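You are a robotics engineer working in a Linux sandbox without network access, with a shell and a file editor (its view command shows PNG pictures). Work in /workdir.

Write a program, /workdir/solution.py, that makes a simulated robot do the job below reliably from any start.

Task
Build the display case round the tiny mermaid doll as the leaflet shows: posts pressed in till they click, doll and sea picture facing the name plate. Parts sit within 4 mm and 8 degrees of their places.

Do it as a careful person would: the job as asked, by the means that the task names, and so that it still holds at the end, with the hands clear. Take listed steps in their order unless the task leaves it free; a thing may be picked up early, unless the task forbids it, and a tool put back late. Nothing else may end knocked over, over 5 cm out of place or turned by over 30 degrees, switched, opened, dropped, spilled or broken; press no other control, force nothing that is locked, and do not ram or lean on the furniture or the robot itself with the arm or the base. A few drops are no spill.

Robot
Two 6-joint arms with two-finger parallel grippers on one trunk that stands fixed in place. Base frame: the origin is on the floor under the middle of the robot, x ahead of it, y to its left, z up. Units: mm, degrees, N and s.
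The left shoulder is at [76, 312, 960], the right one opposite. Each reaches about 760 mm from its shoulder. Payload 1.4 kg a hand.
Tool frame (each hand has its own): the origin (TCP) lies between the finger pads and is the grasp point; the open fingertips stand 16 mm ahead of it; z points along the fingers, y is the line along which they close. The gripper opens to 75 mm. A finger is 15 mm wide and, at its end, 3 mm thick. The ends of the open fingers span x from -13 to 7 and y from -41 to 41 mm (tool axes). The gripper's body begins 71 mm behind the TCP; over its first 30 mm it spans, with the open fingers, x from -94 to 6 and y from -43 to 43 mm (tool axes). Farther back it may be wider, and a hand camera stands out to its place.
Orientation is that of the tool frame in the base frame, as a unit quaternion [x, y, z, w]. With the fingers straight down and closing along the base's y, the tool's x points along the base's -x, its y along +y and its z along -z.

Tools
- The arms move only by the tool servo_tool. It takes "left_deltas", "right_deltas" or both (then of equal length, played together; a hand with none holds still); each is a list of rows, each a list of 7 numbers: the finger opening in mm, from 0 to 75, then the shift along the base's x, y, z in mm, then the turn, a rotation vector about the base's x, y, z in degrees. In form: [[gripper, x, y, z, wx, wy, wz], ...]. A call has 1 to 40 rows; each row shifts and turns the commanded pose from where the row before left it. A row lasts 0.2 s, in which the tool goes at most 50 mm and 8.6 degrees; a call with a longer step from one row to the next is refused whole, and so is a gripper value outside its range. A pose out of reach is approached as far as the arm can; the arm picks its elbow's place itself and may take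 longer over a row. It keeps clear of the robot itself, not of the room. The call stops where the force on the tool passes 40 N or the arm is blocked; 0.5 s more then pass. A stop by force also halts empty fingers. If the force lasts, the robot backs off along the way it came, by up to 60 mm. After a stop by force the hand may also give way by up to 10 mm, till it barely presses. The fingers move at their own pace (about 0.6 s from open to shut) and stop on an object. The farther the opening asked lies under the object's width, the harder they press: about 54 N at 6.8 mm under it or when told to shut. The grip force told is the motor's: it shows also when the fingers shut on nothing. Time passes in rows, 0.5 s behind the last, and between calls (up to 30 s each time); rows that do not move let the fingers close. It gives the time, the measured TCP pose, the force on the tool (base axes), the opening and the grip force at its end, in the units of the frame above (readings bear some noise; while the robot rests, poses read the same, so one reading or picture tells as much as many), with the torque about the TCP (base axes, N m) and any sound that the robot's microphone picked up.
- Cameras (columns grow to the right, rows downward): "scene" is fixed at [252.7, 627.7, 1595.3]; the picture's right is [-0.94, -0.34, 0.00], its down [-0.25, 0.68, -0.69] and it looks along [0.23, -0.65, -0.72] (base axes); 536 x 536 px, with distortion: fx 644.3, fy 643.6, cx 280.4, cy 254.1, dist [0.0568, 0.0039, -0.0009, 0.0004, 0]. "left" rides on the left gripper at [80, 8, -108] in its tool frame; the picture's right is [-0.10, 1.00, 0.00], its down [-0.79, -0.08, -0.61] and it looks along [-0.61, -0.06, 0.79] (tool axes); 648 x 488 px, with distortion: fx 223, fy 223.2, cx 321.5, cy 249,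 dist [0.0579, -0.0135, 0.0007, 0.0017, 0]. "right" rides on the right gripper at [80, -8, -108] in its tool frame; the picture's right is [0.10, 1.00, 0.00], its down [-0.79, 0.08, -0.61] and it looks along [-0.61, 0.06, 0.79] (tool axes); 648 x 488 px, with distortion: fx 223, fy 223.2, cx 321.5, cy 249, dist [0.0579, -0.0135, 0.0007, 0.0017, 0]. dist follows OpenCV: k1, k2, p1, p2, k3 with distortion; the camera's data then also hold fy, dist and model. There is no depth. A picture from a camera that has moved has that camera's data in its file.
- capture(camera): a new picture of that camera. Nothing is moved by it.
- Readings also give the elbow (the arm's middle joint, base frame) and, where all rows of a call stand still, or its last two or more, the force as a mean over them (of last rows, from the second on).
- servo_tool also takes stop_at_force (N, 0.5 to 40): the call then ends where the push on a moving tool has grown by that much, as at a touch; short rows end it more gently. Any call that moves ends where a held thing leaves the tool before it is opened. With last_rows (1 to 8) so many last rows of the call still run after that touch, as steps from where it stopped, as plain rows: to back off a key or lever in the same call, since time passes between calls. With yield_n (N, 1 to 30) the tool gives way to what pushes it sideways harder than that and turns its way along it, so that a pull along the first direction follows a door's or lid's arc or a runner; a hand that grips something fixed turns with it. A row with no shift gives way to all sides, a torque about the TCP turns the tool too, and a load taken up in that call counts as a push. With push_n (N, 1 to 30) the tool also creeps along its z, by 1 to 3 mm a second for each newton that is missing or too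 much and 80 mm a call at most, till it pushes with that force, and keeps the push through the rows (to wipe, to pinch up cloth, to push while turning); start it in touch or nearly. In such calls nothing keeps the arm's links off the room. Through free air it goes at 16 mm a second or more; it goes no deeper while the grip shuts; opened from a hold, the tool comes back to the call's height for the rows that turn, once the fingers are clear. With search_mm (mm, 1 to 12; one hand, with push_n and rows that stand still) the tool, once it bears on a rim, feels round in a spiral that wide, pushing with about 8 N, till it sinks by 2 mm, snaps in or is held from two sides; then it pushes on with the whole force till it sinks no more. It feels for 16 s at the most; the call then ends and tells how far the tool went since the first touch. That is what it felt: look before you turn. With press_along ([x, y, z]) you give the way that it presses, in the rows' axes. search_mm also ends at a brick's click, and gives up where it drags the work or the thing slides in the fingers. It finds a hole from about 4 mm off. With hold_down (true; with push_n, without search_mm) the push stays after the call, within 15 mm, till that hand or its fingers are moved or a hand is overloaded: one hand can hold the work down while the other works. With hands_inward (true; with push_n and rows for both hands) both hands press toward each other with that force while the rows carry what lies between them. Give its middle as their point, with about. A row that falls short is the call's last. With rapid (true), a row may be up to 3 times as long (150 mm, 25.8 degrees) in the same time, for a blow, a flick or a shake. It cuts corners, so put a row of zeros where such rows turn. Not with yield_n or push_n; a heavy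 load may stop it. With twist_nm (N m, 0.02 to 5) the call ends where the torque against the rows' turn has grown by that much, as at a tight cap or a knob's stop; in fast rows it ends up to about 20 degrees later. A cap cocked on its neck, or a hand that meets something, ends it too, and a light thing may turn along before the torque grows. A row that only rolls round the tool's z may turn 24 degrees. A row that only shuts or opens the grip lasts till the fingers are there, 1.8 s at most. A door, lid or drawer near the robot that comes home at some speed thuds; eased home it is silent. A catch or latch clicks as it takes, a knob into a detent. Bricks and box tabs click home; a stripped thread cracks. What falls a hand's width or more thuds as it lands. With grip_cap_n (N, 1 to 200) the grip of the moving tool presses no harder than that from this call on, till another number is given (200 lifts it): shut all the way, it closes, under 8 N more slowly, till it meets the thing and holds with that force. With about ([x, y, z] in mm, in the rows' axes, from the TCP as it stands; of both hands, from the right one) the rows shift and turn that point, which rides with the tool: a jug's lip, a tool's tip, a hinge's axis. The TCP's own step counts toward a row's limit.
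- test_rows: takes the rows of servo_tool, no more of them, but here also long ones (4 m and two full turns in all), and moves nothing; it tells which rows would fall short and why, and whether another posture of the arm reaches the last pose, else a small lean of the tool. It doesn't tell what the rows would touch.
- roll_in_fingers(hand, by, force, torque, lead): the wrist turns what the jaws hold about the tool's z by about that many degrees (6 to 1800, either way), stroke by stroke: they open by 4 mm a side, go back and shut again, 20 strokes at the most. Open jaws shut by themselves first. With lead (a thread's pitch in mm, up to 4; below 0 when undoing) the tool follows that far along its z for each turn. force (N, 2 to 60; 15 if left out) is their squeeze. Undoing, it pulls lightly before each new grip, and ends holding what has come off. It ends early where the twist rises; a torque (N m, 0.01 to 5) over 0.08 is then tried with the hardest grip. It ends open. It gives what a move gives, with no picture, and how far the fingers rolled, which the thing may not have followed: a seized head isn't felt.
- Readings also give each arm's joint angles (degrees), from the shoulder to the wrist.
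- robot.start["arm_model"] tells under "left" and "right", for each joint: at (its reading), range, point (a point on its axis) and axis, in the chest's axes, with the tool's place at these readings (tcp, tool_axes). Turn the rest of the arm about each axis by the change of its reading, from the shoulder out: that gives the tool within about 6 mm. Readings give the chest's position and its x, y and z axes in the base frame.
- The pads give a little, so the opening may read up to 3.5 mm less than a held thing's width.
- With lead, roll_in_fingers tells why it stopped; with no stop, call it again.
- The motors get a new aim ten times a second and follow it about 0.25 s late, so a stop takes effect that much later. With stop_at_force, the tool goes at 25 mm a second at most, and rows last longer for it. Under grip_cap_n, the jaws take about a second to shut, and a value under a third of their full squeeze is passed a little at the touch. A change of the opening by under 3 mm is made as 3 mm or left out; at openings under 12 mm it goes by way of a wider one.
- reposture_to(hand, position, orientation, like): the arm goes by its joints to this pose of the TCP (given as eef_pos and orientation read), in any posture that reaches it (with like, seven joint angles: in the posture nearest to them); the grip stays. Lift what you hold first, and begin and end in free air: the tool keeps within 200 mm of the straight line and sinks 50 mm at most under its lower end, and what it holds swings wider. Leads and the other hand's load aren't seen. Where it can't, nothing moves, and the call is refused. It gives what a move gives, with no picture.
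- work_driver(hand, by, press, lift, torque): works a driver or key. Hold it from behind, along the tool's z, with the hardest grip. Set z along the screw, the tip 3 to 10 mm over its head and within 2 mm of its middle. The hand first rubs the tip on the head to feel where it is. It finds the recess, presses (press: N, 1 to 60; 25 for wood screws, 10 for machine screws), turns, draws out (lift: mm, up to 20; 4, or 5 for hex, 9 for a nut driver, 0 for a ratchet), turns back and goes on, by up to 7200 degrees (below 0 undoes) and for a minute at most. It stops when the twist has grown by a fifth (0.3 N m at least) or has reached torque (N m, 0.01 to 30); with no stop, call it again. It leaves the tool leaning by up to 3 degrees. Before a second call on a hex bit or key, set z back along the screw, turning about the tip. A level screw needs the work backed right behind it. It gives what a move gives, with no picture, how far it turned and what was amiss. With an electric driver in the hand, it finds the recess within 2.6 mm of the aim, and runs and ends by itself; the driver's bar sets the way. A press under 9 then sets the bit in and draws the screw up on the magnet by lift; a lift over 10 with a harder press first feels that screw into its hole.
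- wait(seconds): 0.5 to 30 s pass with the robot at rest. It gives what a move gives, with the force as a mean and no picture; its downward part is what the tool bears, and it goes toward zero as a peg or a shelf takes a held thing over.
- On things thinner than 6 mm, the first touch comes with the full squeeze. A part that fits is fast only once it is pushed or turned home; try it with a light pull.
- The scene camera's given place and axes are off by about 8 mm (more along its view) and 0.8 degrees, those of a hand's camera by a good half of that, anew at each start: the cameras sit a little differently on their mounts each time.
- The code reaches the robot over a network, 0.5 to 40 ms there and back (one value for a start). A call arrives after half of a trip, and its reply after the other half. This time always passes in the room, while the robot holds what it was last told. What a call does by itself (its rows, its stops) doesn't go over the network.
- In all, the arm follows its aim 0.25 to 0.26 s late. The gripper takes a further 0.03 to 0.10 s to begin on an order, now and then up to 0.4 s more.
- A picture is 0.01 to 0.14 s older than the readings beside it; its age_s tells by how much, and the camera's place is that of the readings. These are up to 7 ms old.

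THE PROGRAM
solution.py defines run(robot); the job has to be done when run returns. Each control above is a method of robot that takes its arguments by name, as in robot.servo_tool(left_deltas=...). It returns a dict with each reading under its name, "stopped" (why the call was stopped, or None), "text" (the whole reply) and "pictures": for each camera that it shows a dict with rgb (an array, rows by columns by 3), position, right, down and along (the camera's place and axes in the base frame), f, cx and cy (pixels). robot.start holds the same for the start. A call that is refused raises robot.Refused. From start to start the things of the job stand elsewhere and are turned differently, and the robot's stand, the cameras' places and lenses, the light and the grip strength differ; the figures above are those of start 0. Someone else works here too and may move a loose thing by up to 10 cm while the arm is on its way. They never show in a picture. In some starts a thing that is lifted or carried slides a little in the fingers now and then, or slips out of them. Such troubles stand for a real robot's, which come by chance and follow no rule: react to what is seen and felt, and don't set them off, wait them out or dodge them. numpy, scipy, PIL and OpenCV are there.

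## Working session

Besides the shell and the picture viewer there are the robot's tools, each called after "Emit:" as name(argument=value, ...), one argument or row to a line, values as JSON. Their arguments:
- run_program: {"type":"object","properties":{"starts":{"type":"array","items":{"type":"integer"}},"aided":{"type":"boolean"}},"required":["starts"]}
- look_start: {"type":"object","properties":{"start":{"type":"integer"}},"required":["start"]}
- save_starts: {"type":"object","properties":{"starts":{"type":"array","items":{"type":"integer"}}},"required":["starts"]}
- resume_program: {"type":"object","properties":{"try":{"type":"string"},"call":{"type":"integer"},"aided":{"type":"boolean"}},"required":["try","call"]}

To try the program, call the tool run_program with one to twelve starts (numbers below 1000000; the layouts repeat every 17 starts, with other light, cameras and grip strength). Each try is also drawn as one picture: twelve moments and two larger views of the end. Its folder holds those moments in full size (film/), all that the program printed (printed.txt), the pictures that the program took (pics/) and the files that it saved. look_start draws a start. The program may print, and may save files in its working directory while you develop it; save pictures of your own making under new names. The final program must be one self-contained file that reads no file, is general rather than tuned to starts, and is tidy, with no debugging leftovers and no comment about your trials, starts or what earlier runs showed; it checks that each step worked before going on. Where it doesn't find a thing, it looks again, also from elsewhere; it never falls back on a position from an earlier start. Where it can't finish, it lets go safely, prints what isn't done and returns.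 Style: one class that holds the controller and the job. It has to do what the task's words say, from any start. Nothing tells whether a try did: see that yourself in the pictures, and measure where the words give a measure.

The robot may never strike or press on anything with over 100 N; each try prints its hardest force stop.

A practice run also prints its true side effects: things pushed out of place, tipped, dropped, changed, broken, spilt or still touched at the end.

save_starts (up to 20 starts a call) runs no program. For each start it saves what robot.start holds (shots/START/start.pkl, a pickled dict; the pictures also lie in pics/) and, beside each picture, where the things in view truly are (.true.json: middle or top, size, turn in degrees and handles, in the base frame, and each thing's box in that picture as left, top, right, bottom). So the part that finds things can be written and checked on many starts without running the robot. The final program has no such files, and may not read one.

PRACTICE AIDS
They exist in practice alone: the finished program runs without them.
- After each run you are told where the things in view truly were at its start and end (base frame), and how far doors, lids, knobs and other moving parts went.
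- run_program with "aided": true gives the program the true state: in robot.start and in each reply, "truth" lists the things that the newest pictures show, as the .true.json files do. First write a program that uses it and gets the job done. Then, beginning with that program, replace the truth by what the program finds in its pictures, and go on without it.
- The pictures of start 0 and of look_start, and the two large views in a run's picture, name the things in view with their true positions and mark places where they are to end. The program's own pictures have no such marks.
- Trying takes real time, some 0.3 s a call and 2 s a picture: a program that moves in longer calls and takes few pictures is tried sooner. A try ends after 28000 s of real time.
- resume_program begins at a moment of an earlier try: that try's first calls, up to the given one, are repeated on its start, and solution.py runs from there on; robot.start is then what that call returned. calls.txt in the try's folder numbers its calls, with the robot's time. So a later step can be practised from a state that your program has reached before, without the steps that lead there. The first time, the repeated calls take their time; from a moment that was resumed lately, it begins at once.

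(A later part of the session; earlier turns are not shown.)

```bash
cd /workdir && cat src/b_track.py src/c_move.py
```

```text
class CaseBuilder:
    """The controller and the job."""

    def __init__(self, robot):
        self.robot = robot
        self.reading = robot.start
        self.cov = np.zeros((0, 0))
        self.clicked = False
        self.rack_home = np.eye(4)
        self.next_outlook = 0
        self.random = np.random.default_rng(1)
        self.arms = [self.new_arm("left", -1), self.new_arm("right", 1)]
        self.kit = {name: self.new_thing(name, name) for name in KIT}
        for name, kind, holder, pose in HELD:
            self.kit[name] = self.put(self.new_thing(name, kind), self.kit[holder], pose, HANDLING[kind].play)
        self.plinth = self.kit["plinth"]

    # ------------------------------------------------------------ what is known

    def new_slot(self, spread):
        """Makes room in the filter for quantities whose errors are the given matrix times errors of unit size."""
        self.cov = block_diag(self.cov, spread @ spread.T)
        return np.arange(len(self.cov) - len(spread), len(self.cov))

    def new_arm(self, name, side):
        arm = Record(name=name, side=side, slot=self.new_slot(ARM_SPREAD), errors=np.zeros(len(ARM_SPREAD)),
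                     trail=np.zeros(6), opening=75.0, held=None, is_arm=True, missing=False, adrift=False)
        arm.errors[SAG] = USUAL_SAG
        self.read_arm(arm)
        arm.aim, arm.aside = arm.told, hand_pose((260, -520 * side, 1030), -45 * side, 20)
        arm.mount = inv(arm.told) @ picture(self.reading["pictures"][name]).told
        return arm

    def read_arm(self, arm):
        arm.joints = np.delete(self.reading[arm.name + "_joint angles"], 2)
        arm.loads = bending(arm.side, arm.joints)
        arm.told = frame(Rotation.from_quat(self.reading[arm.name + "_orientation"]).as_matrix(),
                         self.reading[arm.name + "_eef_pos"])
        arm.width = self.reading[arm.name + "_opening"]
        arm.force = np.array(self.reading[arm.name + "_force"])

    def other(self, arm):
        return self.arms[arm is self.arms[0]]

    def new_thing(self, name, kind):
        return Record(name=name, kind=kind, shape=SHAPES[kind], slot=self.new_slot(np.zeros((6, 6))), parent=None, pose=np.eye(4),
                      is_arm=False, missing=True, built=False, misses=0, tally=np.zeros((2, 2)), front_known=kind not in FRONTS)

    def put(self, thing, parent, pose, spread, about=np.eye(4), like=None):
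        """Notes that a thing is at a pose in its parent (None: the room). It may share the error of a thing in that parent."""
        mapping = np.eye(len(self.cov))
        mapping[thing.slot] = adjoint(inv(self.where(parent) @ pose)) @ (self.ways(like or parent) - self.ways(parent))
        thing.parent, thing.pose, thing.missing = parent, pose, False
        self.cov = mapping @ self.cov @ mapping.T
        self.loosen(thing, spread, about)
        return thing

    def root(self, thing):
        """What stands on the table, or the arm, that carries a thing."""
        return thing if thing.is_arm or thing.parent is None else self.root(thing.parent)

    def contents(self, holder):
        return [thing for thing in self.kit.values() if thing.parent is holder]

    def known(self):
        return [thing for thing in self.kit.values() if not self.root(thing).missing]

    def doubt(self, item, spread, about=np.eye(4)):
        """The covariance of a thing's moving by so much along and round the axes of a frame in it, or of an arm's joints."""
        cov, ways = np.zeros_like(self.cov), adjoint(about)
        cov[np.ix_(item.slot[:6], item.slot[:6])] = ways @ np.diag(np.square(spread) + 1e-6) @ ways.T
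        return cov

    def loosen(self, thing, spread, about=np.eye(4)):
        self.cov = self.cov + self.doubt(thing, spread, about)

    def mishap(self, thing):
        """The covariance of what may happen to a thing unnoticed: a push, a slide in the fingers or a tilt in its slot."""
        if thing.parent is None:
            return self.doubt(thing, (5, 5, 0, 0, 0, 10 if thing.shape.lumps else 4))
        if thing.parent.is_arm:
            return self.doubt(thing, (3, 0.5, 4, 3, 6, 4) if thing.kind in KIT else (4, 0.2, 4, 0.3, 6, 0.5), inv(thing.pose))
        if thing.parent.kind == "rack":
            return self.doubt(thing, (0, 0, 0, 2.5, 0, 0), shift(z=7))
        return self.doubt(thing, (1.5, 1.5, 3, 2.5, 2, 3)) * (thing.parent is self.plinth and not thing.built)

    def posture(self, arm, errors=None):
        """The arm's true joint angles."""
        errors = arm.errors if errors is None else errors
        return arm.joints + arm.trail + errors[OFFSET] + arm.loads @ errors[SAG] + errors[PLAY]

    def where(self, item, change=None):
        """The true pose of a thing or of an arm's tool, optionally after a change of the filter's state."""
        if item is None:
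            return np.eye(4)
        if item.is_arm:
            errors = item.errors if change is None else item.errors + change[item.slot]
            return shift(*errors[BASE]) @ chain(item.side, self.posture(item, errors))[0]
        pose = self.where(item.parent, change) @ item.pose
        return pose if change is None else pose @ twist(change[item.slot])

    def lens(self, arm, change=None):
        """The camera's true pose in the tool frame."""
        return arm.mount @ twist((arm.errors if change is None else arm.errors + change[arm.slot])[MOUNT])

    def camera(self, arm, change=None):
        return self.where(arm, change) @ self.lens(arm, change)

    def ways(self, item):
        """How a thing, or an arm's tool, moves in the room with each quantity of the filter."""
        if item is None:
            return np.zeros((6, len(self.cov)))
        if item.is_arm:
            ways, joints = self.ways(None), adjoint(shift(*self.where(item)[:3, 3])) @ jacobian(item.side, self.posture(item))
            ways[:, item.slot] = np.c_[joints, np.zeros((6, 6)), joints @ item.loads, np.eye(6, 3), joints]
            return ways
        ways = self.ways(item.parent)
        ways[:, item.slot] = adjoint(self.where(item))
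        return ways

    def camera_ways(self, arm):
        ways = self.ways(arm)
        ways[:, arm.slot[MOUNT]] = adjoint(self.camera(arm))
        return ways

    def accept(self, change, cov):
        self.cov = (cov + cov.T) / 2
        for arm in self.arms:
            arm.errors = arm.errors + change[arm.slot]
        for thing in self.kit.values():
            thing.pose = thing.pose @ twist(change[thing.slot])

    # ------------------------------------------------------------ tracking

    def snap(self, arm):
        """A picture from a hand's camera, with that hand masked."""
        pic = picture(self.listen(self.robot.capture(camera=arm.name))["pictures"][arm.name])
        pic.arm, pic.joints, pic.loads = arm, arm.joints, arm.loads
        arm.view = Record(**{**vars(pic), "rgb": None, "soft": None, "maps": None})
        self.mask_hand(pic)
        return pic

    def mask_hand(self, pic):
        back = inv(self.lens(pic.arm))
        body = [(x, y, z) for x in (-94, 12) for y in (-62, 0, 62) for z in (-66, -110)]
        finger = np.r_[FINGER, [[7, 30, -70], [-90, 30, -70], [-90, 0, -70], [7, 0, -70]]]
        pic.masked[:] = 0
        for points in [body] + [(finger + [0, pic.arm.width / 2, 0]) * [1, way, 1] for way in (-1, 1)]:
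            blot(pic.masked, pic, carry(back, points))
        pic.masked[int(project(pic, carry(back, (12, 0, -90)))[1]):] = 1
        pic.masked[:] = cv2.dilate(pic.masked, np.ones((7, 7), np.uint8))

    def hand_boxes(self, arm):
        """Boxes in the tool frame that enclose fingers, body, wrist and camera."""
        boxes = [((-96, -48, -105), (10, 48, -68)), ((-90, -40, -290), (0, 40, -100)), ((0, -22, -135), (98, 22, -92))]
        for back, thick, low, high in ((-15, 6, 2, 17), (-33, 10, -16, 2), (-58, 19, -40, -16), (-88, 30, -70, -40)):
            near, far = arm.width / 2, arm.width / 2 + thick
            boxes += [((back, near, low), (8, far, high)), ((back, -far, low), (8, -near, high))]
        return [(np.array(low, float), np.array(high, float)) for low, high in boxes]

    def unhidden(self, pic, camera, points, poses, own=None, through_panes=True):
        """Which points of the room the camera has in view."""
        seen = in_view(pic, carry(inv(camera), points))
        screens = [(poses[t.name], t.shape.boxes, -0.4 if t is own else 0.2 if own and (t is own.parent or t.parent is own) else 1.0)
                   for t in self.known() if not ((t.shape.clear and through_panes) or (t is own and t.shape.lumps))]
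        screens.append((poses["other hand"], self.hand_boxes(self.other(pic.arm)), 2.0))
        for pose, boxes, pad in screens + [(np.eye(4), TRUNK[:1], 3.0)]:
            back = inv(pose)
            seen[seen] = ~behind(carry(back, camera[:3, 3]), carry(back, points[seen]), boxes, pad)
        return seen

    def poses(self, pic):
        return {**{thing.name: self.where(thing) for thing in self.known()}, "other hand": self.where(self.other(pic.arm))}

    def targets(self, pic, things):
        """For each of the things that shows in the picture: its edges in view and how its pose there follows the state."""
        camera, camera_ways, poses, targets = self.camera(pic.arm), self.camera_ways(pic.arm), self.poses(pic), []
        for thing in things:
            edges, back = thing.shape.edges, inv(poses[thing.name])
            eye = carry(back, camera[:3, 3])
            sight = eye - edges[:, :3]
            cosines = np.array([(sight * edges[:, k:k + 3]).sum(1) for k in (6, 9)]) / norm(sight)
            facing = cosines.prod(0) < 0 if thing.shape.clear else cosines.max(0) > 0.03
            edges = edges[facing & (norm(sight) < 650)]
            if thing.shape.lumps:
                edges = outline(thing.shape.lumps, eye, edges)
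            edges = edges[self.unhidden(pic, camera, carry(poses[thing.name], edges[:, :3]), poses, thing)]
            if len(edges) >= 12:
                targets.append(Record(thing=thing, edges=edges, tinted=thing.shape.clear, ways=adjoint(back) @ (self.ways(thing) - camera_ways),
                                      pose_of=lambda change, thing=thing: inv(self.camera(pic.arm, change)) @ self.where(thing, change)))
        return targets

    def scout(self, pic, targets, cov):
        """A first change of state that brings the targets' edges onto the picture's, from as far as the covariance allows."""
        unchanged = np.zeros(len(cov))
        values, vectors = np.linalg.eigh(cov)
        root = vectors * np.sqrt(np.maximum(values, 0))
        every = 1 + sum(len(target.edges) for target in targets) // 500
        look = lambda reach: [edge_peaks(pic, target.pose_of(unchanged), target.edges[::every], reach, target.tinted) for target in targets]
        ways = np.vstack([slope @ target.ways for target, (slope, _, _) in zip(targets, look(0))]) @ root
        spread = np.percentile(norm(ways), 90)
        if spread < 0.6:
            return unchanged
        values, vectors = np.linalg.eigh(ways.T @ ways / len(ways))
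        vectors = vectors[:, values > 0.01]
        _, places, strengths = map(np.vstack, zip(*look(min(3 * spread + 3, 30))))
        return root @ vectors @ best_alignment(ways @ vectors, places, strengths, self.random)

    def fit(self, pic, targets, prior, start=None):
        """Fits the state to the targets' edges. Gives its change, its covariance and the share of edge points in place."""
        change = self.scout(pic, targets, prior) if start is None else start
        owners = np.repeat(range(len(targets)), [len(target.edges) for target in targets])
        for reach in (2.5, 1.5):
            found = [edge_peaks(pic, target.pose_of(change), target.edges, reach, target.tinted) for target in targets]
            slopes, places, strengths = map(np.vstack, zip(*found))
            slopes = np.vstack([slopes[owners == k] @ target.ways for k, target in enumerate(targets)])
            best = np.arange(len(slopes)), (np.sqrt(strengths) * np.exp(-0.5 * (places / (0.8 * reach)) ** 2)).argmax(1)
            miss, weight = places[best] + slopes @ change, trust(strengths[best])
            for scale in np.array([1, 0.6, 0.4, 0.4]) * reach:
                weighted = slopes.T * (weight / (1 + ((miss - slopes @ change) / scale) ** 2) ** 2)
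                cov = np.linalg.solve(np.eye(len(prior)) + prior @ (weighted @ slopes), prior)
                change = cov @ (weighted @ miss)
        matched = (np.abs(miss - slopes @ change) < 0.8) * np.minimum(2 * weight, 1)
        return Record(change=change, cov=cov, prior=prior, share=matched.mean(),
                      shares=np.bincount(owners, matched) / np.bincount(owners))

    def fit_or_doubt(self, pic, targets, doubt):
        """Fits the state; where that goes badly, and clearly better with a further doubt, it gives the latter fit."""
        plain = self.fit(pic, targets, self.cov)
        if plain.share > 0.78 or not doubt.any():
            return plain
        loose = self.fit(pic, targets, self.cov + doubt)
        needed = plain.share + 0.05 + 10 / sum(len(target.edges) for target in targets)
        return loose if loose.share > max(needed, 0.55) else plain

    def calibrate_camera(self, pic):
        """Finds where the camera sits from the outline of its own fingers."""
        arm, edges = pic.arm, finger_shape(pic.arm.width).edges
        pic.masked[:] = 0
        steps = grid(span(13, 1), span(13, 1), span(16, 2))
        arm.errors[MOUNT][:3] = steps[edge_score(pic, twists(np.c_[-steps, 0 * steps]) @ inv(arm.mount), edges[::2]).argmax()]
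        fingers = Record(edges=edges, tinted=False, pose_of=lambda change: inv(self.lens(arm, change)),
                         ways=adjoint(inv(self.where(arm))) @ (self.ways(arm) - self.camera_ways(arm)))
        fit = self.fit(pic, [fingers], self.cov, np.zeros(len(self.cov)))
        if fit.share > 0.6:
            self.accept(fit.change, fit.cov)

    def track(self, pic, things=None):
        """Updates the state from a picture: from all that matches well together, then from each other thing by itself.

        Tallies in each thing the edge points that showed to this camera and those that matched.
        """
        things, side = things or self.known(), int(pic.arm.side > 0)
        for thing in things:
            thing.tally[side] = 0
        targets = self.targets(pic, things)
        if not targets:
            return
        doubts = [self.mishap(root) / 4 for root in self.known() if root.parent is None and root.name in [self.root(t.thing).name for t in targets]]
        fit = self.fit_or_doubt(pic, targets, self.doubt(pic.arm, [0.35] * 6) + sum(doubts))
        good = [target for target, share in zip(targets, fit.shares) if share > 0.7]
        rest = [target.thing for target, share in zip(targets, fit.shares) if share <= 0.7]
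        for target, share in zip(targets, fit.shares):
            target.thing.tally[side] = len(target.edges) * np.array([1, share])
        if good:
            fit = self.fit(pic, good, fit.prior, fit.change) if rest else fit
            self.accept(fit.change, fit.cov)
        for thing in rest:
            for target in self.targets(pic, [thing]):
                fit = self.fit_or_doubt(pic, [target], self.mishap(thing))
                thing.tally[side] = len(target.edges) * np.array([1, fit.share])
                if fit.share > 0.55:
                    self.accept(fit.change, fit.cov)

    def match(self, thing, unseen=0.0, arm=None):
        """What share of the edges of a thing and its opaque contents lay in place in an arm's last picture, or in the better of both."""
        tally = thing.tally + sum(member.tally for member in self.contents(thing) if not member.shape.clear)
        tally = tally[[int(arm.side > 0)]] if arm else tally
        return max((matched / shown for shown, matched in tally if shown >= max(25, tally.max() / 4)), default=unseen)

    # ------------------------------------------------------------ moving

    def listen(self, reply):
        self.clicked |= bool(re.search("heard.*(snap|click)", reply["text"]))
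        return reply

    def take_reading(self, arm, reading):
        """Takes in the reply to a move of an arm. What was known of the play in the joints that moved is lost."""
        self.reading = self.listen(reading)
        for each in self.arms:
            before = each.joints
            self.read_arm(each)
            each.trail = np.clip(each.trail + before - each.joints, -BACKLASH, BACKLASH)
            kept = np.exp(-np.abs(each.joints - before) / 0.3 - 0.1 * (each is arm))
            slot = each.slot[PLAY]
            each.errors[PLAY] *= kept
            self.cov[slot] *= kept[:, None]
            self.cov[:, slot] *= kept
            self.cov[slot, slot] += (1 - kept ** 2) * PLAY_SPREAD ** 2

    def command(self, arm, aims):
        """Moves one arm's commanded pose through the aims, a row for each. Gives why it ended early, or None."""
        poses = [arm.aim] + aims
        rows = [[float(arm.opening), *map(float, gap(a, b))] for a, b in zip(poses, aims)]
        self.take_reading(arm, self.robot.servo_tool(**{arm.name + "_deltas": rows}))
        stopped = self.reading["stopped"]
        short = re.search(r"\(row (\d+):.*short by ([\d.]+) mm and ([\d.]+) degrees", self.reading["text"])
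        arm.aim = arm.told if stopped else aims[-1]
        if short and not stopped:
            back = gap(poses[int(short[1])], poses[int(short[1]) - 1])
            share = (float(short[2]) + float(short[3])) / (norm(back[:3]) + norm(back[3:]) + 1e-6)
            arm.aim = stepped(poses[int(short[1])], back * min(share, 1))
        arm.adrift |= bool(stopped or short)
        return stopped or short and short[0]

    def anchor(self, arm):
        """A call that ends early leaves the commanded pose known only roughly; in free air, this sets it anew."""
        if arm.adrift:
            with suppress(self.robot.Refused):
                self.take_reading(arm, self.robot.reposture_to(
                    hand=arm.name, position=arm.aim[:3, 3].tolist(), like=list(self.reading[arm.name + "_joint angles"]),
                    orientation=Rotation.from_matrix(arm.aim[:3, :3]).as_quat().tolist()))
                arm.adrift = bool(self.reading["stopped"])

    def play(self, arm, readings, rest=1):
        """Leads the motors' aim through joint readings and then rests for some rows. Gives why it ended early, or None."""
        aims = [arm.aim]
        for joints in readings:
            last = aims[-1]
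            step = gap(last, chain(arm.side, np.clip(joints, JOINT_LOW + 1, JOINT_HIGH - 1))[0])
            count = int(max(norm(step[:3]) / 48, norm(step[3:]) / 8.4)) + 1
            aims += [stepped(last, step * k / count) for k in range(1, count + 1)]
        aims = aims[1:] + aims[-1:] * rest
        return next(filter(None, (self.command(arm, aims[k:k + 40]) for k in range(0, len(aims), 40))), None)

    def reach(self, arm, pose):
        """The true joint angles that put the tool at a pose."""
        return solve(arm.side, shift(*-arm.errors[BASE]) @ pose)

    def readings_at(self, arm, posture):
        return posture - arm.trail - arm.errors[OFFSET] - bending(arm.side, posture) @ arm.errors[SAG]

    def droop(self, arm, joints):
        """How far the joints hang from the motors' aim, by their own weight and that of what the hand holds."""
        if not arm.held:
            return DROOP
        return DROOP + yielding(jacobian(arm.side, joints, arm.held.pose), -HANDLING[arm.held.kind].weight * UP)

    def lead(self, arm):
        """How far the motors aim ahead of the joints."""
        return solve(arm.side, arm.aim) - arm.joints + self.droop(arm, arm.joints)

    def follow(self, arm, postures, rest=2):
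        """Goes through postures, aiming ahead of each by the friction of the joints that move."""
        lead, aims, last = np.clip(self.lead(arm), -FRICTION, FRICTION), [], arm.joints
        for posture in postures:
            joints = self.readings_at(arm, posture)
            share = np.clip(np.abs(joints - last) / 0.3, 0, 1)
            lead = lead + share * (0.9 * FRICTION * np.sign(joints - last) - lead)
            aims.append(joints + lead - self.droop(arm, joints))
            last = joints
        return self.play(arm, aims, rest)

    def line(self, arm, start, end, pace):
        """Postures along a straight line of poses, so many mm apart at most, the start left out."""
        step = gap(start, end)
        count = int(max(norm(step[:3]), 4 * norm(step[3:])) / pace) + 1
        return np.array([self.reach(arm, stepped(start, step * k / count)) for k in range(1, count + 1)])

    def glide(self, arm, pose, pace=15.0):
        return self.follow(arm, self.line(arm, self.where(arm), pose, pace))

    def settle(self, arm, pose, point=(0, 0, 0), within=(1, 1, 1), tries=8):
        """Nudges the joints through their friction till a point of the tool frame is where the pose has it.

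        Gives how far it is off in the end, as a multiple of what is allowed.
        """
        within = np.r_[within, 0.8, 0.8, 0.8]
        spot = shift(*point)
        for _ in range(tries):
            miss = gap(self.where(arm) @ spot, pose @ spot) / within
            if np.abs(miss).max() < 1:
                break
            ways = jacobian(arm.side, arm.joints, spot) / within[:, None]
            step = np.linalg.solve(ways.T @ ways + 0.6 * np.eye(6), ways.T @ miss)
            lead, way = self.lead(arm), np.sign(step) * (np.abs(step) > 0.06)
            lead = np.where(way == 0, lead, way * np.maximum(way * lead, 0.65 * FRICTION))
            step += way * BACKLASH + np.abs(way) * arm.trail
            self.play(arm, [arm.joints + 0.85 * step + lead - self.droop(arm, arm.joints)])
        return np.abs(gap(self.where(arm) @ spot, pose @ spot) / within).max()

    def press(self, arm, pose, force, way=-UP, rows=2):
        """Pushes at a pose with a force along a way. Each motor aims ahead by its share of the load, so the soft wrist keeps its line."""
        posture = self.reach(arm, pose)
        ways = jacobian(arm.side, posture)
        moving = np.clip(np.linalg.solve(ways, np.r_[way, 0, 0, 0]) / 0.05, -1, 1)
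        lead = yielding(ways, force * way) + 0.6 * FRICTION * moving * (force > 0)
        return self.play(arm, np.linspace(solve(arm.side, arm.aim), self.readings_at(arm, posture) + lead - DROOP, rows + 1)[1:])

    def set_fingers(self, arm, opening):
        arm.opening = opening
        self.play(arm, [])
```

```bash
cd /workdir && cat src/d_plan.py src/e_find.py
```

```text
    # ------------------------------------------------------------ keeping clear

    def body(self, arm, postures, opening, load=None):
        """Middles and radii of balls that fill an arm in each posture, with a load (its shape and pose in the tool)."""
        poses, places = chain(arm.side, np.array(postures))
        balls = hand_balls(opening)
        if load:
            balls = np.r_[balls, np.c_[carry(load[1], load[0].balls[:, :3]), load[0].balls[:, 3]]]
        links = np.concatenate([np.linspace(a, b, 5) for a, b in zip(places[:2], places[1:])]).transpose(1, 0, 2)
        return (np.concatenate([links, carry_by_each(poses, balls[:, :3])], 1) + arm.errors[BASE],
                np.r_[[46] * links.shape[1], balls[:, 3]])

    def load(self, arm):
        return arm.held and (arm.held.shape, arm.held.pose)

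    def surroundings(self, arm, skip=(), with_arm=True):
        """What an arm has to keep clear of: the things that stand about but those to skip, the leaflet and the robot."""
        things = [thing for thing in self.known() if not self.root(thing).is_arm]
        boxes = [(inv(self.where(thing)), *box) for thing in things if thing.name not in skip for box in thing.shape.boxes]
        boxes += [(np.eye(4), *box) for box in TRUNK]
        spots = np.array([self.where(thing)[:3, 3] for thing in things]).reshape(-1, 3)
        if self.plinth.front_known:
            back = inv(self.where(self.plinth))
            foot = max(carry(back, spots)[:, 1].max(initial=0) + 100, 290)
            boxes.append((back, np.array([-500, foot, 0]), np.array([500, foot + 300, 280])))
        other = self.other(arm)
        return Record(boxes=boxes, spots=spots[:, :2], floor=TABLE + 140 * any(thing.missing for thing in self.kit.values()),
                      arms=[self.body(other, [self.posture(other)], other.width, self.load(other))] * with_arm)

    def clearance(self, arm, postures, around, opening=None, load=None):
        """For each posture, the least distance to the surroundings. Away from the kit, unknown things may stand."""
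        middles, radii = self.body(arm, postures, max(arm.width, arm.opening) if opening is None else opening, load)
        away = np.min(norm(middles[:, 9:, None, :2] - around.spots), -1, initial=1000)
        least = (middles[:, 9:, 2] - radii[9:] - np.maximum(TABLE + np.clip(away - 150, 0, 110), around.floor)).min(1)
        for back, low, high in around.boxes:
            least = np.minimum(least, (box_distance(carry(back, middles[:, 7:]), low, high) - radii[7:]).min(1))
        for others, other_radii in around.arms:
            others, other_radii = others[:, other_radii > 3].reshape(-1, 3), np.tile(other_radii[other_radii > 3], len(others))
            apart = cdist(middles.reshape(-1, 3), others) - other_radii
            least = np.minimum(least, (apart.min(1).reshape(len(middles), -1) - radii).min(1) - 60)
        return least

    def route(self, arm, end):
        """Postures that lead clear of everything to the given one, or None. Two random trees grow till they meet."""
        around, load, start = self.surroundings(arm), self.load(arm), self.posture(arm)
        ends = np.array([start, end])
        at_ends = self.clearance(arm, ends, around, load=load)

        def upright(postures):
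            return (chain(arm.side, postures)[0] @ load[1])[:, 2, 2].min() if load else 1

        def free(a, b, margin):
            postures = between(a, b, 14)
            need = np.minimum(margin, (at_ends - 2 + 0.1 * norm((postures[:, None] - ends) * LEVER)).min(1))
            return upright(postures) > min(0.85, upright(ends) - 0.1) and (self.clearance(arm, postures, around, load=load) > need).all()

        low = np.maximum(ends.min(0) - 35, JOINT_LOW + [6, 6, 12, 6, 6, 6] + arm.errors[OFFSET])
        high = np.minimum(ends.max(0) + 35, JOINT_HIGH - 6 + arm.errors[OFFSET])
        trees, corners = ([[start]], [[end]]), None
        for turn in range(1500):
            margin = 22 - turn / 120
            own, others = trees[turn % 2], trees[1 - turn % 2]
            nearest = lambda tree, posture: min(tree, key=lambda branch: norm((branch[-1] - posture) * LEVER))
            branch = own[0]
            if turn:
                wish = self.random.uniform(low, high)
                branch = nearest(own, wish)
                step = between(branch[-1], wish, self.random.uniform(50, 200))[0]
                if not free(branch[-1], step, margin):
                    continue
                branch = branch + [step]
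                own.append(branch)
            rest = nearest(others, branch[-1])
            if free(branch[-1], rest[-1], margin):
                corners = (branch + rest[::-1])[::1 - 2 * (turn % 2)]
                break
        if corners is None:
            return None
        path = np.vstack([start] + [between(a, b, 7) for a, b in zip(corners, corners[1:])])
        for _ in range(40 * (len(corners) > 2)):
            i, j = sorted(self.random.integers(-4, len(path) + 4, 2).clip(0, len(path) - 1))
            if j > i + 3 and free(path[i], path[j], margin):
                path = np.vstack([path[:i + 1], between(path[i], path[j], 7), path[j + 1:]])
        time = np.cumsum(1 / np.clip(self.clearance(arm, path, around, load=load) / 7, 2, 6))
        return path[np.searchsorted(time, np.linspace(0, time[-1], int(time[-1]) + 2)[1:] - 1e-9)]

    def travel(self, arm, pose):
        """Takes the tool to a pose by a clear way, slowly where it is tight. Tells whether it got there."""
        other = self.other(arm)
        for mover, goal in ((arm, pose), (other, other.aside), (arm, pose)):
            if mover is arm or not mover.held:
                path = self.route(mover, self.reach(mover, goal))
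                if path is not None and not self.follow(mover, path) and mover is arm:
                    self.anchor(arm)
                    return True
                if arm.held and not self.holds(arm):
                    break
        return False

    def room(self, arm, poses):
        """Degrees left to the joints' limits, at the worst of the poses (each may be an array of alternatives)."""
        postures = self.reach(arm, np.array(poses))
        return joint_room(np.r_[postures, postures - arm.errors[OFFSET]]).min(0)

    def viewpoint(self, arm, points, poses, avoid, facing=None, own=None, rises=(20, 35, 50, 65), afresh=False):
        """How good the best look at points in the room is, and the tool's pose for it (None if there is none).

        It keeps clear of the bodies to avoid; facing is a level direction along which the look is best.
        """
        middle, options = points.mean(0), []
        for bearing, rise, distance, aside in grid(np.arange(0, 360, 15), rises, (190, 240, 300, 400), (-25, 0, 25)):
            pose = hand_pose((0, 0, 0), bearing + aside, 72 - rise)
            sight = carry(spin(z=bearing) @ spin(y=rise), (1, 0, 0))
            pose[:3, 3] = middle - distance * sight - (pose @ arm.mount)[:3, 3]
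            worth = (1 if facing is None else 0.15 + abs(sight @ facing)) / (distance + abs(aside))
            options.append((worth * (self.random.uniform(0.6, 1) if afresh else 1), pose))
        if not afresh:
            sight = middle - self.camera(arm)[:3, 3]
            worth = (1 if facing is None else 0.15 + abs(sight @ facing) / norm(sight)) / max(norm(sight), 190)
            options.append((1.3 * worth, self.where(arm)))
        around, best = self.surroundings(arm, with_arm=False), (0, None)
        around.arms = avoid
        for worth, pose in sorted(options, key=lambda option: -option[0]):
            if worth < best[0]:
                break
            if self.room(arm, [pose]) > 8 and self.clearance(arm, [self.reach(arm, pose)], around, 75)[0] > 22:
                seen = np.mean([self.unhidden(arm.view, pose @ self.lens(arm), points, poses, own, clear) for clear in (True, False)])
                best = max(best, (worth * (0.02 + 0.98 * seen ** 2), pose), key=lambda option: option[0])
        return best

    def choose(self, things, base, place, sliding=False):
        """The best way to take one of the things to a place in the base's axes: thing, arm, grip and goal; or None."""
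        options = []
        for thing, arm in product(things, self.arms):
            how, start = HANDLING["rack" if sliding else thing.kind], self.where(thing)
            rises = how.depths + 24
            at_start = self.room(arm, [start @ how.grips, raised(start @ how.grips, rises)])
            for goal in (place @ spin(z=turn) for turn in how.turns):
                ends = self.where(base) @ goal @ how.grips
                at_goal = self.room(arm, [ends, raised(ends, np.maximum(rises, how.entry + 10))])
                options += [Record(thing=thing, arm=arm, grip=how.grips[k], rise=rises[k], base=base, goal=goal, how=how, entry=how.entry,
                                   rooms=(at_start[k], at_goal[k]), worth=how.likings[k] - 40 / at_start[k] - 60 / at_goal[k] - 3 * thing.misses)
                            for k in np.flatnonzero(np.minimum(at_start, at_goal) > 1.5)]
        best, arounds = None, {}
        for plan in sorted(options, key=lambda plan: -plan.worth):
            if best and plan.worth < best.worth:
                break
            arm, thing = plan.arm, plan.thing
            ends = np.array([self.where(thing), self.goal(plan)]) @ plan.grip
            if thing.name not in arounds:
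                skipped = [thing.parent] + self.contents(thing.parent) if sliding else [thing]
                arounds[thing.name] = self.surroundings(arm, [t.name for t in skipped], with_arm=False), self.surroundings(arm, with_arm=False)
            around, all_round = arounds[thing.name]
            postures = self.reach(arm, np.concatenate([raised(ends, z) for z in (0, 15, plan.rise / 2, plan.rise)]))
            plan.clear = self.clearance(arm, postures[:2], around, plan.how.widths[0]).min()
            if plan.clear > 2:
                plan.clear = min(plan.clear, self.clearance(arm, postures, around, plan.how.opening).min())
            if sliding and plan.clear > 2:
                plan.clear = min(plan.clear, self.clearance(arm, postures[::2], all_round, plan.how.opening).min() + 4,
                                 self.clearance(arm, self.line(arm, *ends, 15), around, plan.how.opening).min())
            plan.worth -= 60 / np.clip(plan.clear, 1, 15) - 4
            if plan.clear > 2 and (not best or plan.worth > best.worth):
                best = plan
        return best

    # ------------------------------------------------------------ finding things

    def search(self, album, thing, near=None, radius=0.0):
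        """The likeliest pose of a thing on the table, anywhere or near a pose, and its best colour score in any one picture."""
        family = [(part, part.pose) for part in self.contents(thing)] + [(thing, np.eye(4))]
        groups = [probes(group.colour, carry(pose, group.points), group.normals @ pose[:3, :3].T)
                  for member, pose in family for group in PROBES[member.kind]]
        edges = np.vstack([edges_in(pose, member.shape.edges[::2 if member is thing else 5]) for member, pose in family])
        views = [(pic, inv(self.camera(self.taker(pic)))) for pic in album]
        for pic, view in views:
            pic.claimed[:] = 0
            for other in self.known():
                for low, high in other.shape.boxes * (other.kind in ("plinth", "lid", "post") and self.root(other) is not thing):
                    blot(pic.claimed, pic, carry(view @ self.where(other), grid(*zip(low - 2, high + 2))))

        def colours(poses):
            return np.array([colour_score(pic, view @ poses, groups) for pic, view in views])

        def outlines(poses):
            return (colours(poses) ** 2 * [edge_score(pic, view @ poses, edges) for pic, view in views]).sum(0)

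        about = shift(*groups[0].points[0])
        if near is None:
            spots = grid(np.arange(120, 820, 4), span(760, 4), (TABLE + about[2, 3],))
        else:
            spots = grid(span(radius + norm(about[:2, 3]), 3), span(radius + norm(about[:2, 3]), 3), (about[2, 3],)) + near[:3, 3]
        chance = sum(in_view(pic, carry(view, spots)) * likeness(pic, groups[0].colour, carry(view, spots)) for pic, view in views)
        chance = (chance / (chance.max() + 1e-9)) ** 4 + 1e-9
        count = int(np.clip(200 * chance.sum(), 2000, 15000))
        poses = hinge(2, self.random.uniform(0, 360, count))
        poses[:, :3, 3] = spots[self.random.choice(len(spots), count, p=chance / chance.sum())]
        poses = hunt(lambda poses: (colours(poses) ** 2).sum(0), poses @ inv(about), about, (5, 5, 0, 0, 0, 12), self.random, (1, 0.6, 0.4))
        if not thing.shape.lumps:
            poses = hunt(outlines, poses, about, (3, 3, 0, 0, 0, 5), self.random)
        telling = thing.shape.lumps or any(not part.shape.clear for part in self.contents(thing))
        turns = (0,) if telling else range(0, 360, 180 if thing.kind == "rack" else 90)
        best = min((poses[0] @ spin(z=turn) for turn in turns), key=lambda pose: abs(heading(inv(thing.pose) @ pose)))
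        return best, colours(best[None]).max()

    def stand(self, thing, pose, spread=1.0):
        """Notes that a thing stands on the table, about at a pose."""
        self.put(thing, None, pose, np.multiply((4, 4, 0, 0, 0, 12 if thing.shape.lumps else 3), spread), like=self.plinth)

    def belief(self):
        return self.cov.copy(), [(arm, arm.errors) for arm in self.arms], [(t, t.pose, t.missing, t.tally.copy()) for t in self.kit.values()]

    def return_to(self, belief):
        self.cov = belief[0]
        for arm, errors in belief[1]:
            arm.errors = errors
        for thing, *known in belief[2]:
            thing.pose, thing.missing, thing.tally = known

    def refit(self, thing, poses, doubt, pics):
        """Tries other poses of a thing, each within a doubt, and takes one that fits the pictures clearly better."""
        poses, merits = [thing.pose] + poses, []
        for thing.pose in poses:
            shares = [self.fit(pic, [target], self.cov + doubt).share
                      for pic in pics for target in self.targets(pic, [thing]) if len(target.edges) > 50]
            merits.append(np.mean(shares or 0) + 0.08 * (not merits))
        thing.pose = poses[0]
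        if np.argmax(merits):
            self.put(thing, thing.parent, poses[np.argmax(merits)], np.zeros(6), like=thing)
            self.cov = self.cov + doubt
            for pic in pics:
                self.track(pic, [thing])

    def check_turn(self, thing, pics):
        """The doll's outline fits fairly even when it is turned wrongly, so all its turns are tried."""
        if thing.kind == "doll":
            self.refit(thing, [thing.pose @ spin(z=turn) for turn in range(15, 360, 15)], self.doubt(thing, (2, 2, 0, 0, 0, 6)), pics)

    def try_out(self, thing, pose, pics, least=0.55):
        """Takes a thing to stand at a pose, if at least that share of its edges bears it out in the pictures."""
        before = self.belief()
        self.stand(thing, pose)
        for member in [thing] + self.contents(thing):
            member.tally[:] = 0
        for pic in pics:
            self.track(pic, [thing] + self.contents(thing))
        self.check_turn(thing, pics)
        if self.match(thing) > least:
            return True
        self.return_to(before)
        return False

    def sight_plinth(self, pic):
        """The plinth's pose in the camera's axes, found without trust in the arm's readings; None if it doesn't show well."""
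        plinth, before, camera = self.plinth, self.belief(), self.camera(pic.arm)
        pose, score = self.search([pic], plinth)
        self.stand(plinth, pose)
        line_of_sight = frame(np.linalg.svd(carry(inv(pose), camera[None, :3, 3]))[2].T)
        seen = None
        for shrink in (1, 0.3):
            doubt, targets = self.doubt(plinth, shrink * np.array([20, 3, 3, 4, 4, 4]), line_of_sight), self.targets(pic, [plinth] + self.contents(plinth))
            if score > 0.35 and sum(len(target.edges) for target in targets) > 150:
                fit = max((self.fit(pic, targets, doubt) for _ in range(4)), key=lambda fit: fit.share)
                plinth.pose = plinth.pose @ twist(fit.change[plinth.slot])
                seen = inv(camera) @ plinth.pose if fit.share > 0.76 else None
        if seen is None:
            self.return_to(before)
            return None
        self.find_front(pic, plinth)
        plinth.pose = shift(*pose[:3, 3]) @ spin(z=heading(plinth.pose))
        return seen

    def calibrate_arms(self):
        """Learns how the arms differ from their readings by looking at the plinth from several places. Gives the pictures."""
        plinth, album, sightings = self.plinth, [], []
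        for pic in self.outlooks():
            album.append(pic)
            seen = self.sight_plinth(pic)
            if seen is not None:
                sightings.append((pic, seen))
            fewest = min(sum(pic.arm is arm for pic, _ in sightings) for arm in self.arms)
            if fewest >= 2 and len(sightings) >= 5:
                break
        if not fewest:
            raise RuntimeError("I can't make out the plinth")
        self.put(plinth, None, plinth.pose, (100, 100, 0, 0, 0, 30))
        prior, total = self.cov, np.zeros(len(self.cov))
        noise = np.diag(np.tile(np.square([1.2, 1.2, 1.2, 0.35, 0.35, 0.25]), len(sightings)))
        for _ in range(5):
            ways = np.vstack([adjoint(inv(plinth.pose)) @ (self.ways(plinth) - self.camera_ways(self.taker(pic))) for pic, _ in sightings])
            poses = [inv(plinth.pose) @ self.camera(self.taker(pic)) @ seen for pic, seen in sightings]
            misses = np.concatenate([untwist(pose @ spin(z=wrap(heading(pose), 90) - heading(pose))) for pose in poses])
            gain = prior @ ways.T @ np.linalg.inv(ways @ prior @ ways.T + noise)
            change = gain @ (misses + ways @ total) - total
            self.accept(change, prior - gain @ ways @ prior)
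            total += change
        return album

    def taker(self, pic):
        """The arm as it stood when it took a picture."""
        return Record(**{**vars(pic.arm), "joints": pic.joints, "loads": pic.loads})

    def outlooks(self):
        """Takes the free hands to one outlook after another, once round, and gives their pictures."""
        for _ in OUTLOOKS:
            side, place, azimuth, lean = OUTLOOKS[self.next_outlook % len(OUTLOOKS)]
            arm = self.arms[side > 0]
            self.next_outlook += 1
            if not arm.held and self.travel(arm, hand_pose(place + self.random.uniform(-15, 15, 3), azimuth, lean)):
                yield self.snap(arm)

    def study(self, pic):
        """Learns from a picture, also which way things face."""
        for thing in self.kit.values():
            thing.tally[:] = 0
        self.track(pic)
        for thing in self.known():
            if self.match(thing) > 0.55:
                self.find_front(pic, thing)
        return pic

    def find_front(self, pic, thing):
        """Tells, if the picture shows it, which side of the plinth has the name plate or which of the backdrop the picture."""
        if not thing.front_known:
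            turns, groups = FRONTS[thing.kind]
            scores = colour_score(pic, inv(self.camera(pic.arm)) @ self.where(thing) @ hinge(2, np.array(turns)), groups)
            if scores.max() > 0.6 and np.sort(scores)[-2] < 0.52:
                self.put(thing, thing.parent, thing.pose @ spin(z=turns[scores.argmax()]), np.zeros(6), like=thing)
                thing.front_known = True

    def close_look(self, thing):
        """Takes a free hand to where it sees a thing well. Gives that arm, or None."""
        low, high = np.min([box[0] for box in thing.shape.boxes], 0), np.max([box[1] for box in thing.shape.boxes], 0)
        points = carry(self.where(thing), grid(*zip(low, high + 60 * UP * bool(self.contents(thing)))))
        options = []
        for arm in self.arms:
            if not arm.held:
                poses = {**self.poses(arm.view), **{t.name: shift() for t in [thing] + self.contents(thing)}}
                avoid = self.surroundings(arm).arms
                options.append((*self.viewpoint(arm, points, poses, avoid, rises=(25, 35, 50), afresh=True), arm))
        _, pose, arm = max(options, key=lambda option: option[0], default=(0, None, None))
        return arm if pose is not None and self.travel(arm, pose) else None

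    def find(self, thing, album):
        """Seeks a missing thing in the album's pictures, and makes sure of it from close by."""
        pose, score = self.search(album, thing)
        if score > 0.42:
            self.stand(thing, pose)
            arm = self.close_look(thing)
            thing.missing = True
            if arm:
                album.append(self.study(self.snap(arm)))
                pose, score = self.search(album[-1:] if thing.shape.lumps else album, thing, pose, 35)
                if score > 0.4 and self.try_out(thing, pose, album[-1:]):
                    for member in [thing] + self.contents(thing):
                        self.find_front(album[-1], member)

    def survey(self, album):
        """Looks from one place after another till it knows where all of the kit is and which way it faces."""
        for pic in self.outlooks():
            album = album[-6:] + [self.study(pic)]
            for thing in self.kit.values():
                if thing.missing and len(album) > 2:
                    self.find(thing, album)
            if all(thing.front_known and not thing.missing for thing in self.kit.values()):
                return
        raise RuntimeError("I can't make out the " + ", ".join(t.name for t in self.kit.values() if t.missing or not t.front_known))

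    def look(self, *arms):
        """Looks with the given hands' cameras, or with both. Gives the pictures."""
        for arm in self.arms:
            if arm.held:
                self.loosen(arm.held, (0.4, 0.1, 0.4, 0.15, 0.4, 0.15), inv(arm.held.pose))
        pics = [self.snap(arm) for arm in arms or self.arms]
        for thing in self.kit.values():
            thing.tally[:] = 0
        for pic in sorted(pics, key=lambda pic: not pic.arm.held):
            self.track(pic)
        return pics

    def look_at(self, thing):
        """Looks with both cameras, and seeks a thing where it may have got to: slid or swung in the fingers, or turned."""
        pics, carrier = self.look(), self.root(thing)
        if not carrier.is_arm:
            self.check_turn(thing, pics)
        elif self.holds(carrier) and self.match(thing) < 0.62:
            down = -self.where(carrier)[2, :3] * (1, 0, 1)
            poses = [shift(*slide * down) @ spin(y=swing) @ thing.pose for slide, swing in grid(np.arange(-8, 33, 8), span(30, 10))]
            self.refit(thing, poses, self.mishap(thing), pics)
        return pics

    def find_moved(self, needed, pics):
        """Finds the things that no longer stand where they did. Tells whether the needed one showed in these pictures."""
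        for thing in self.known():
            of_use = thing.kind not in ("rack", "block") or self.contents(thing)
            match = self.match(thing, thing is not needed)
            if thing.parent is None and of_use and match < (0.76 if thing is needed else 0.4):
                pose, score = self.search(pics, thing, thing.pose, 125)
                if not (score > 0.35 and self.try_out(thing, pose, pics, max(match + 0.1, 0.6))):
                    thing.missing = thing is needed and match < 0.5
        if needed.missing:
            self.survey(pics)
            return False
        return True
```

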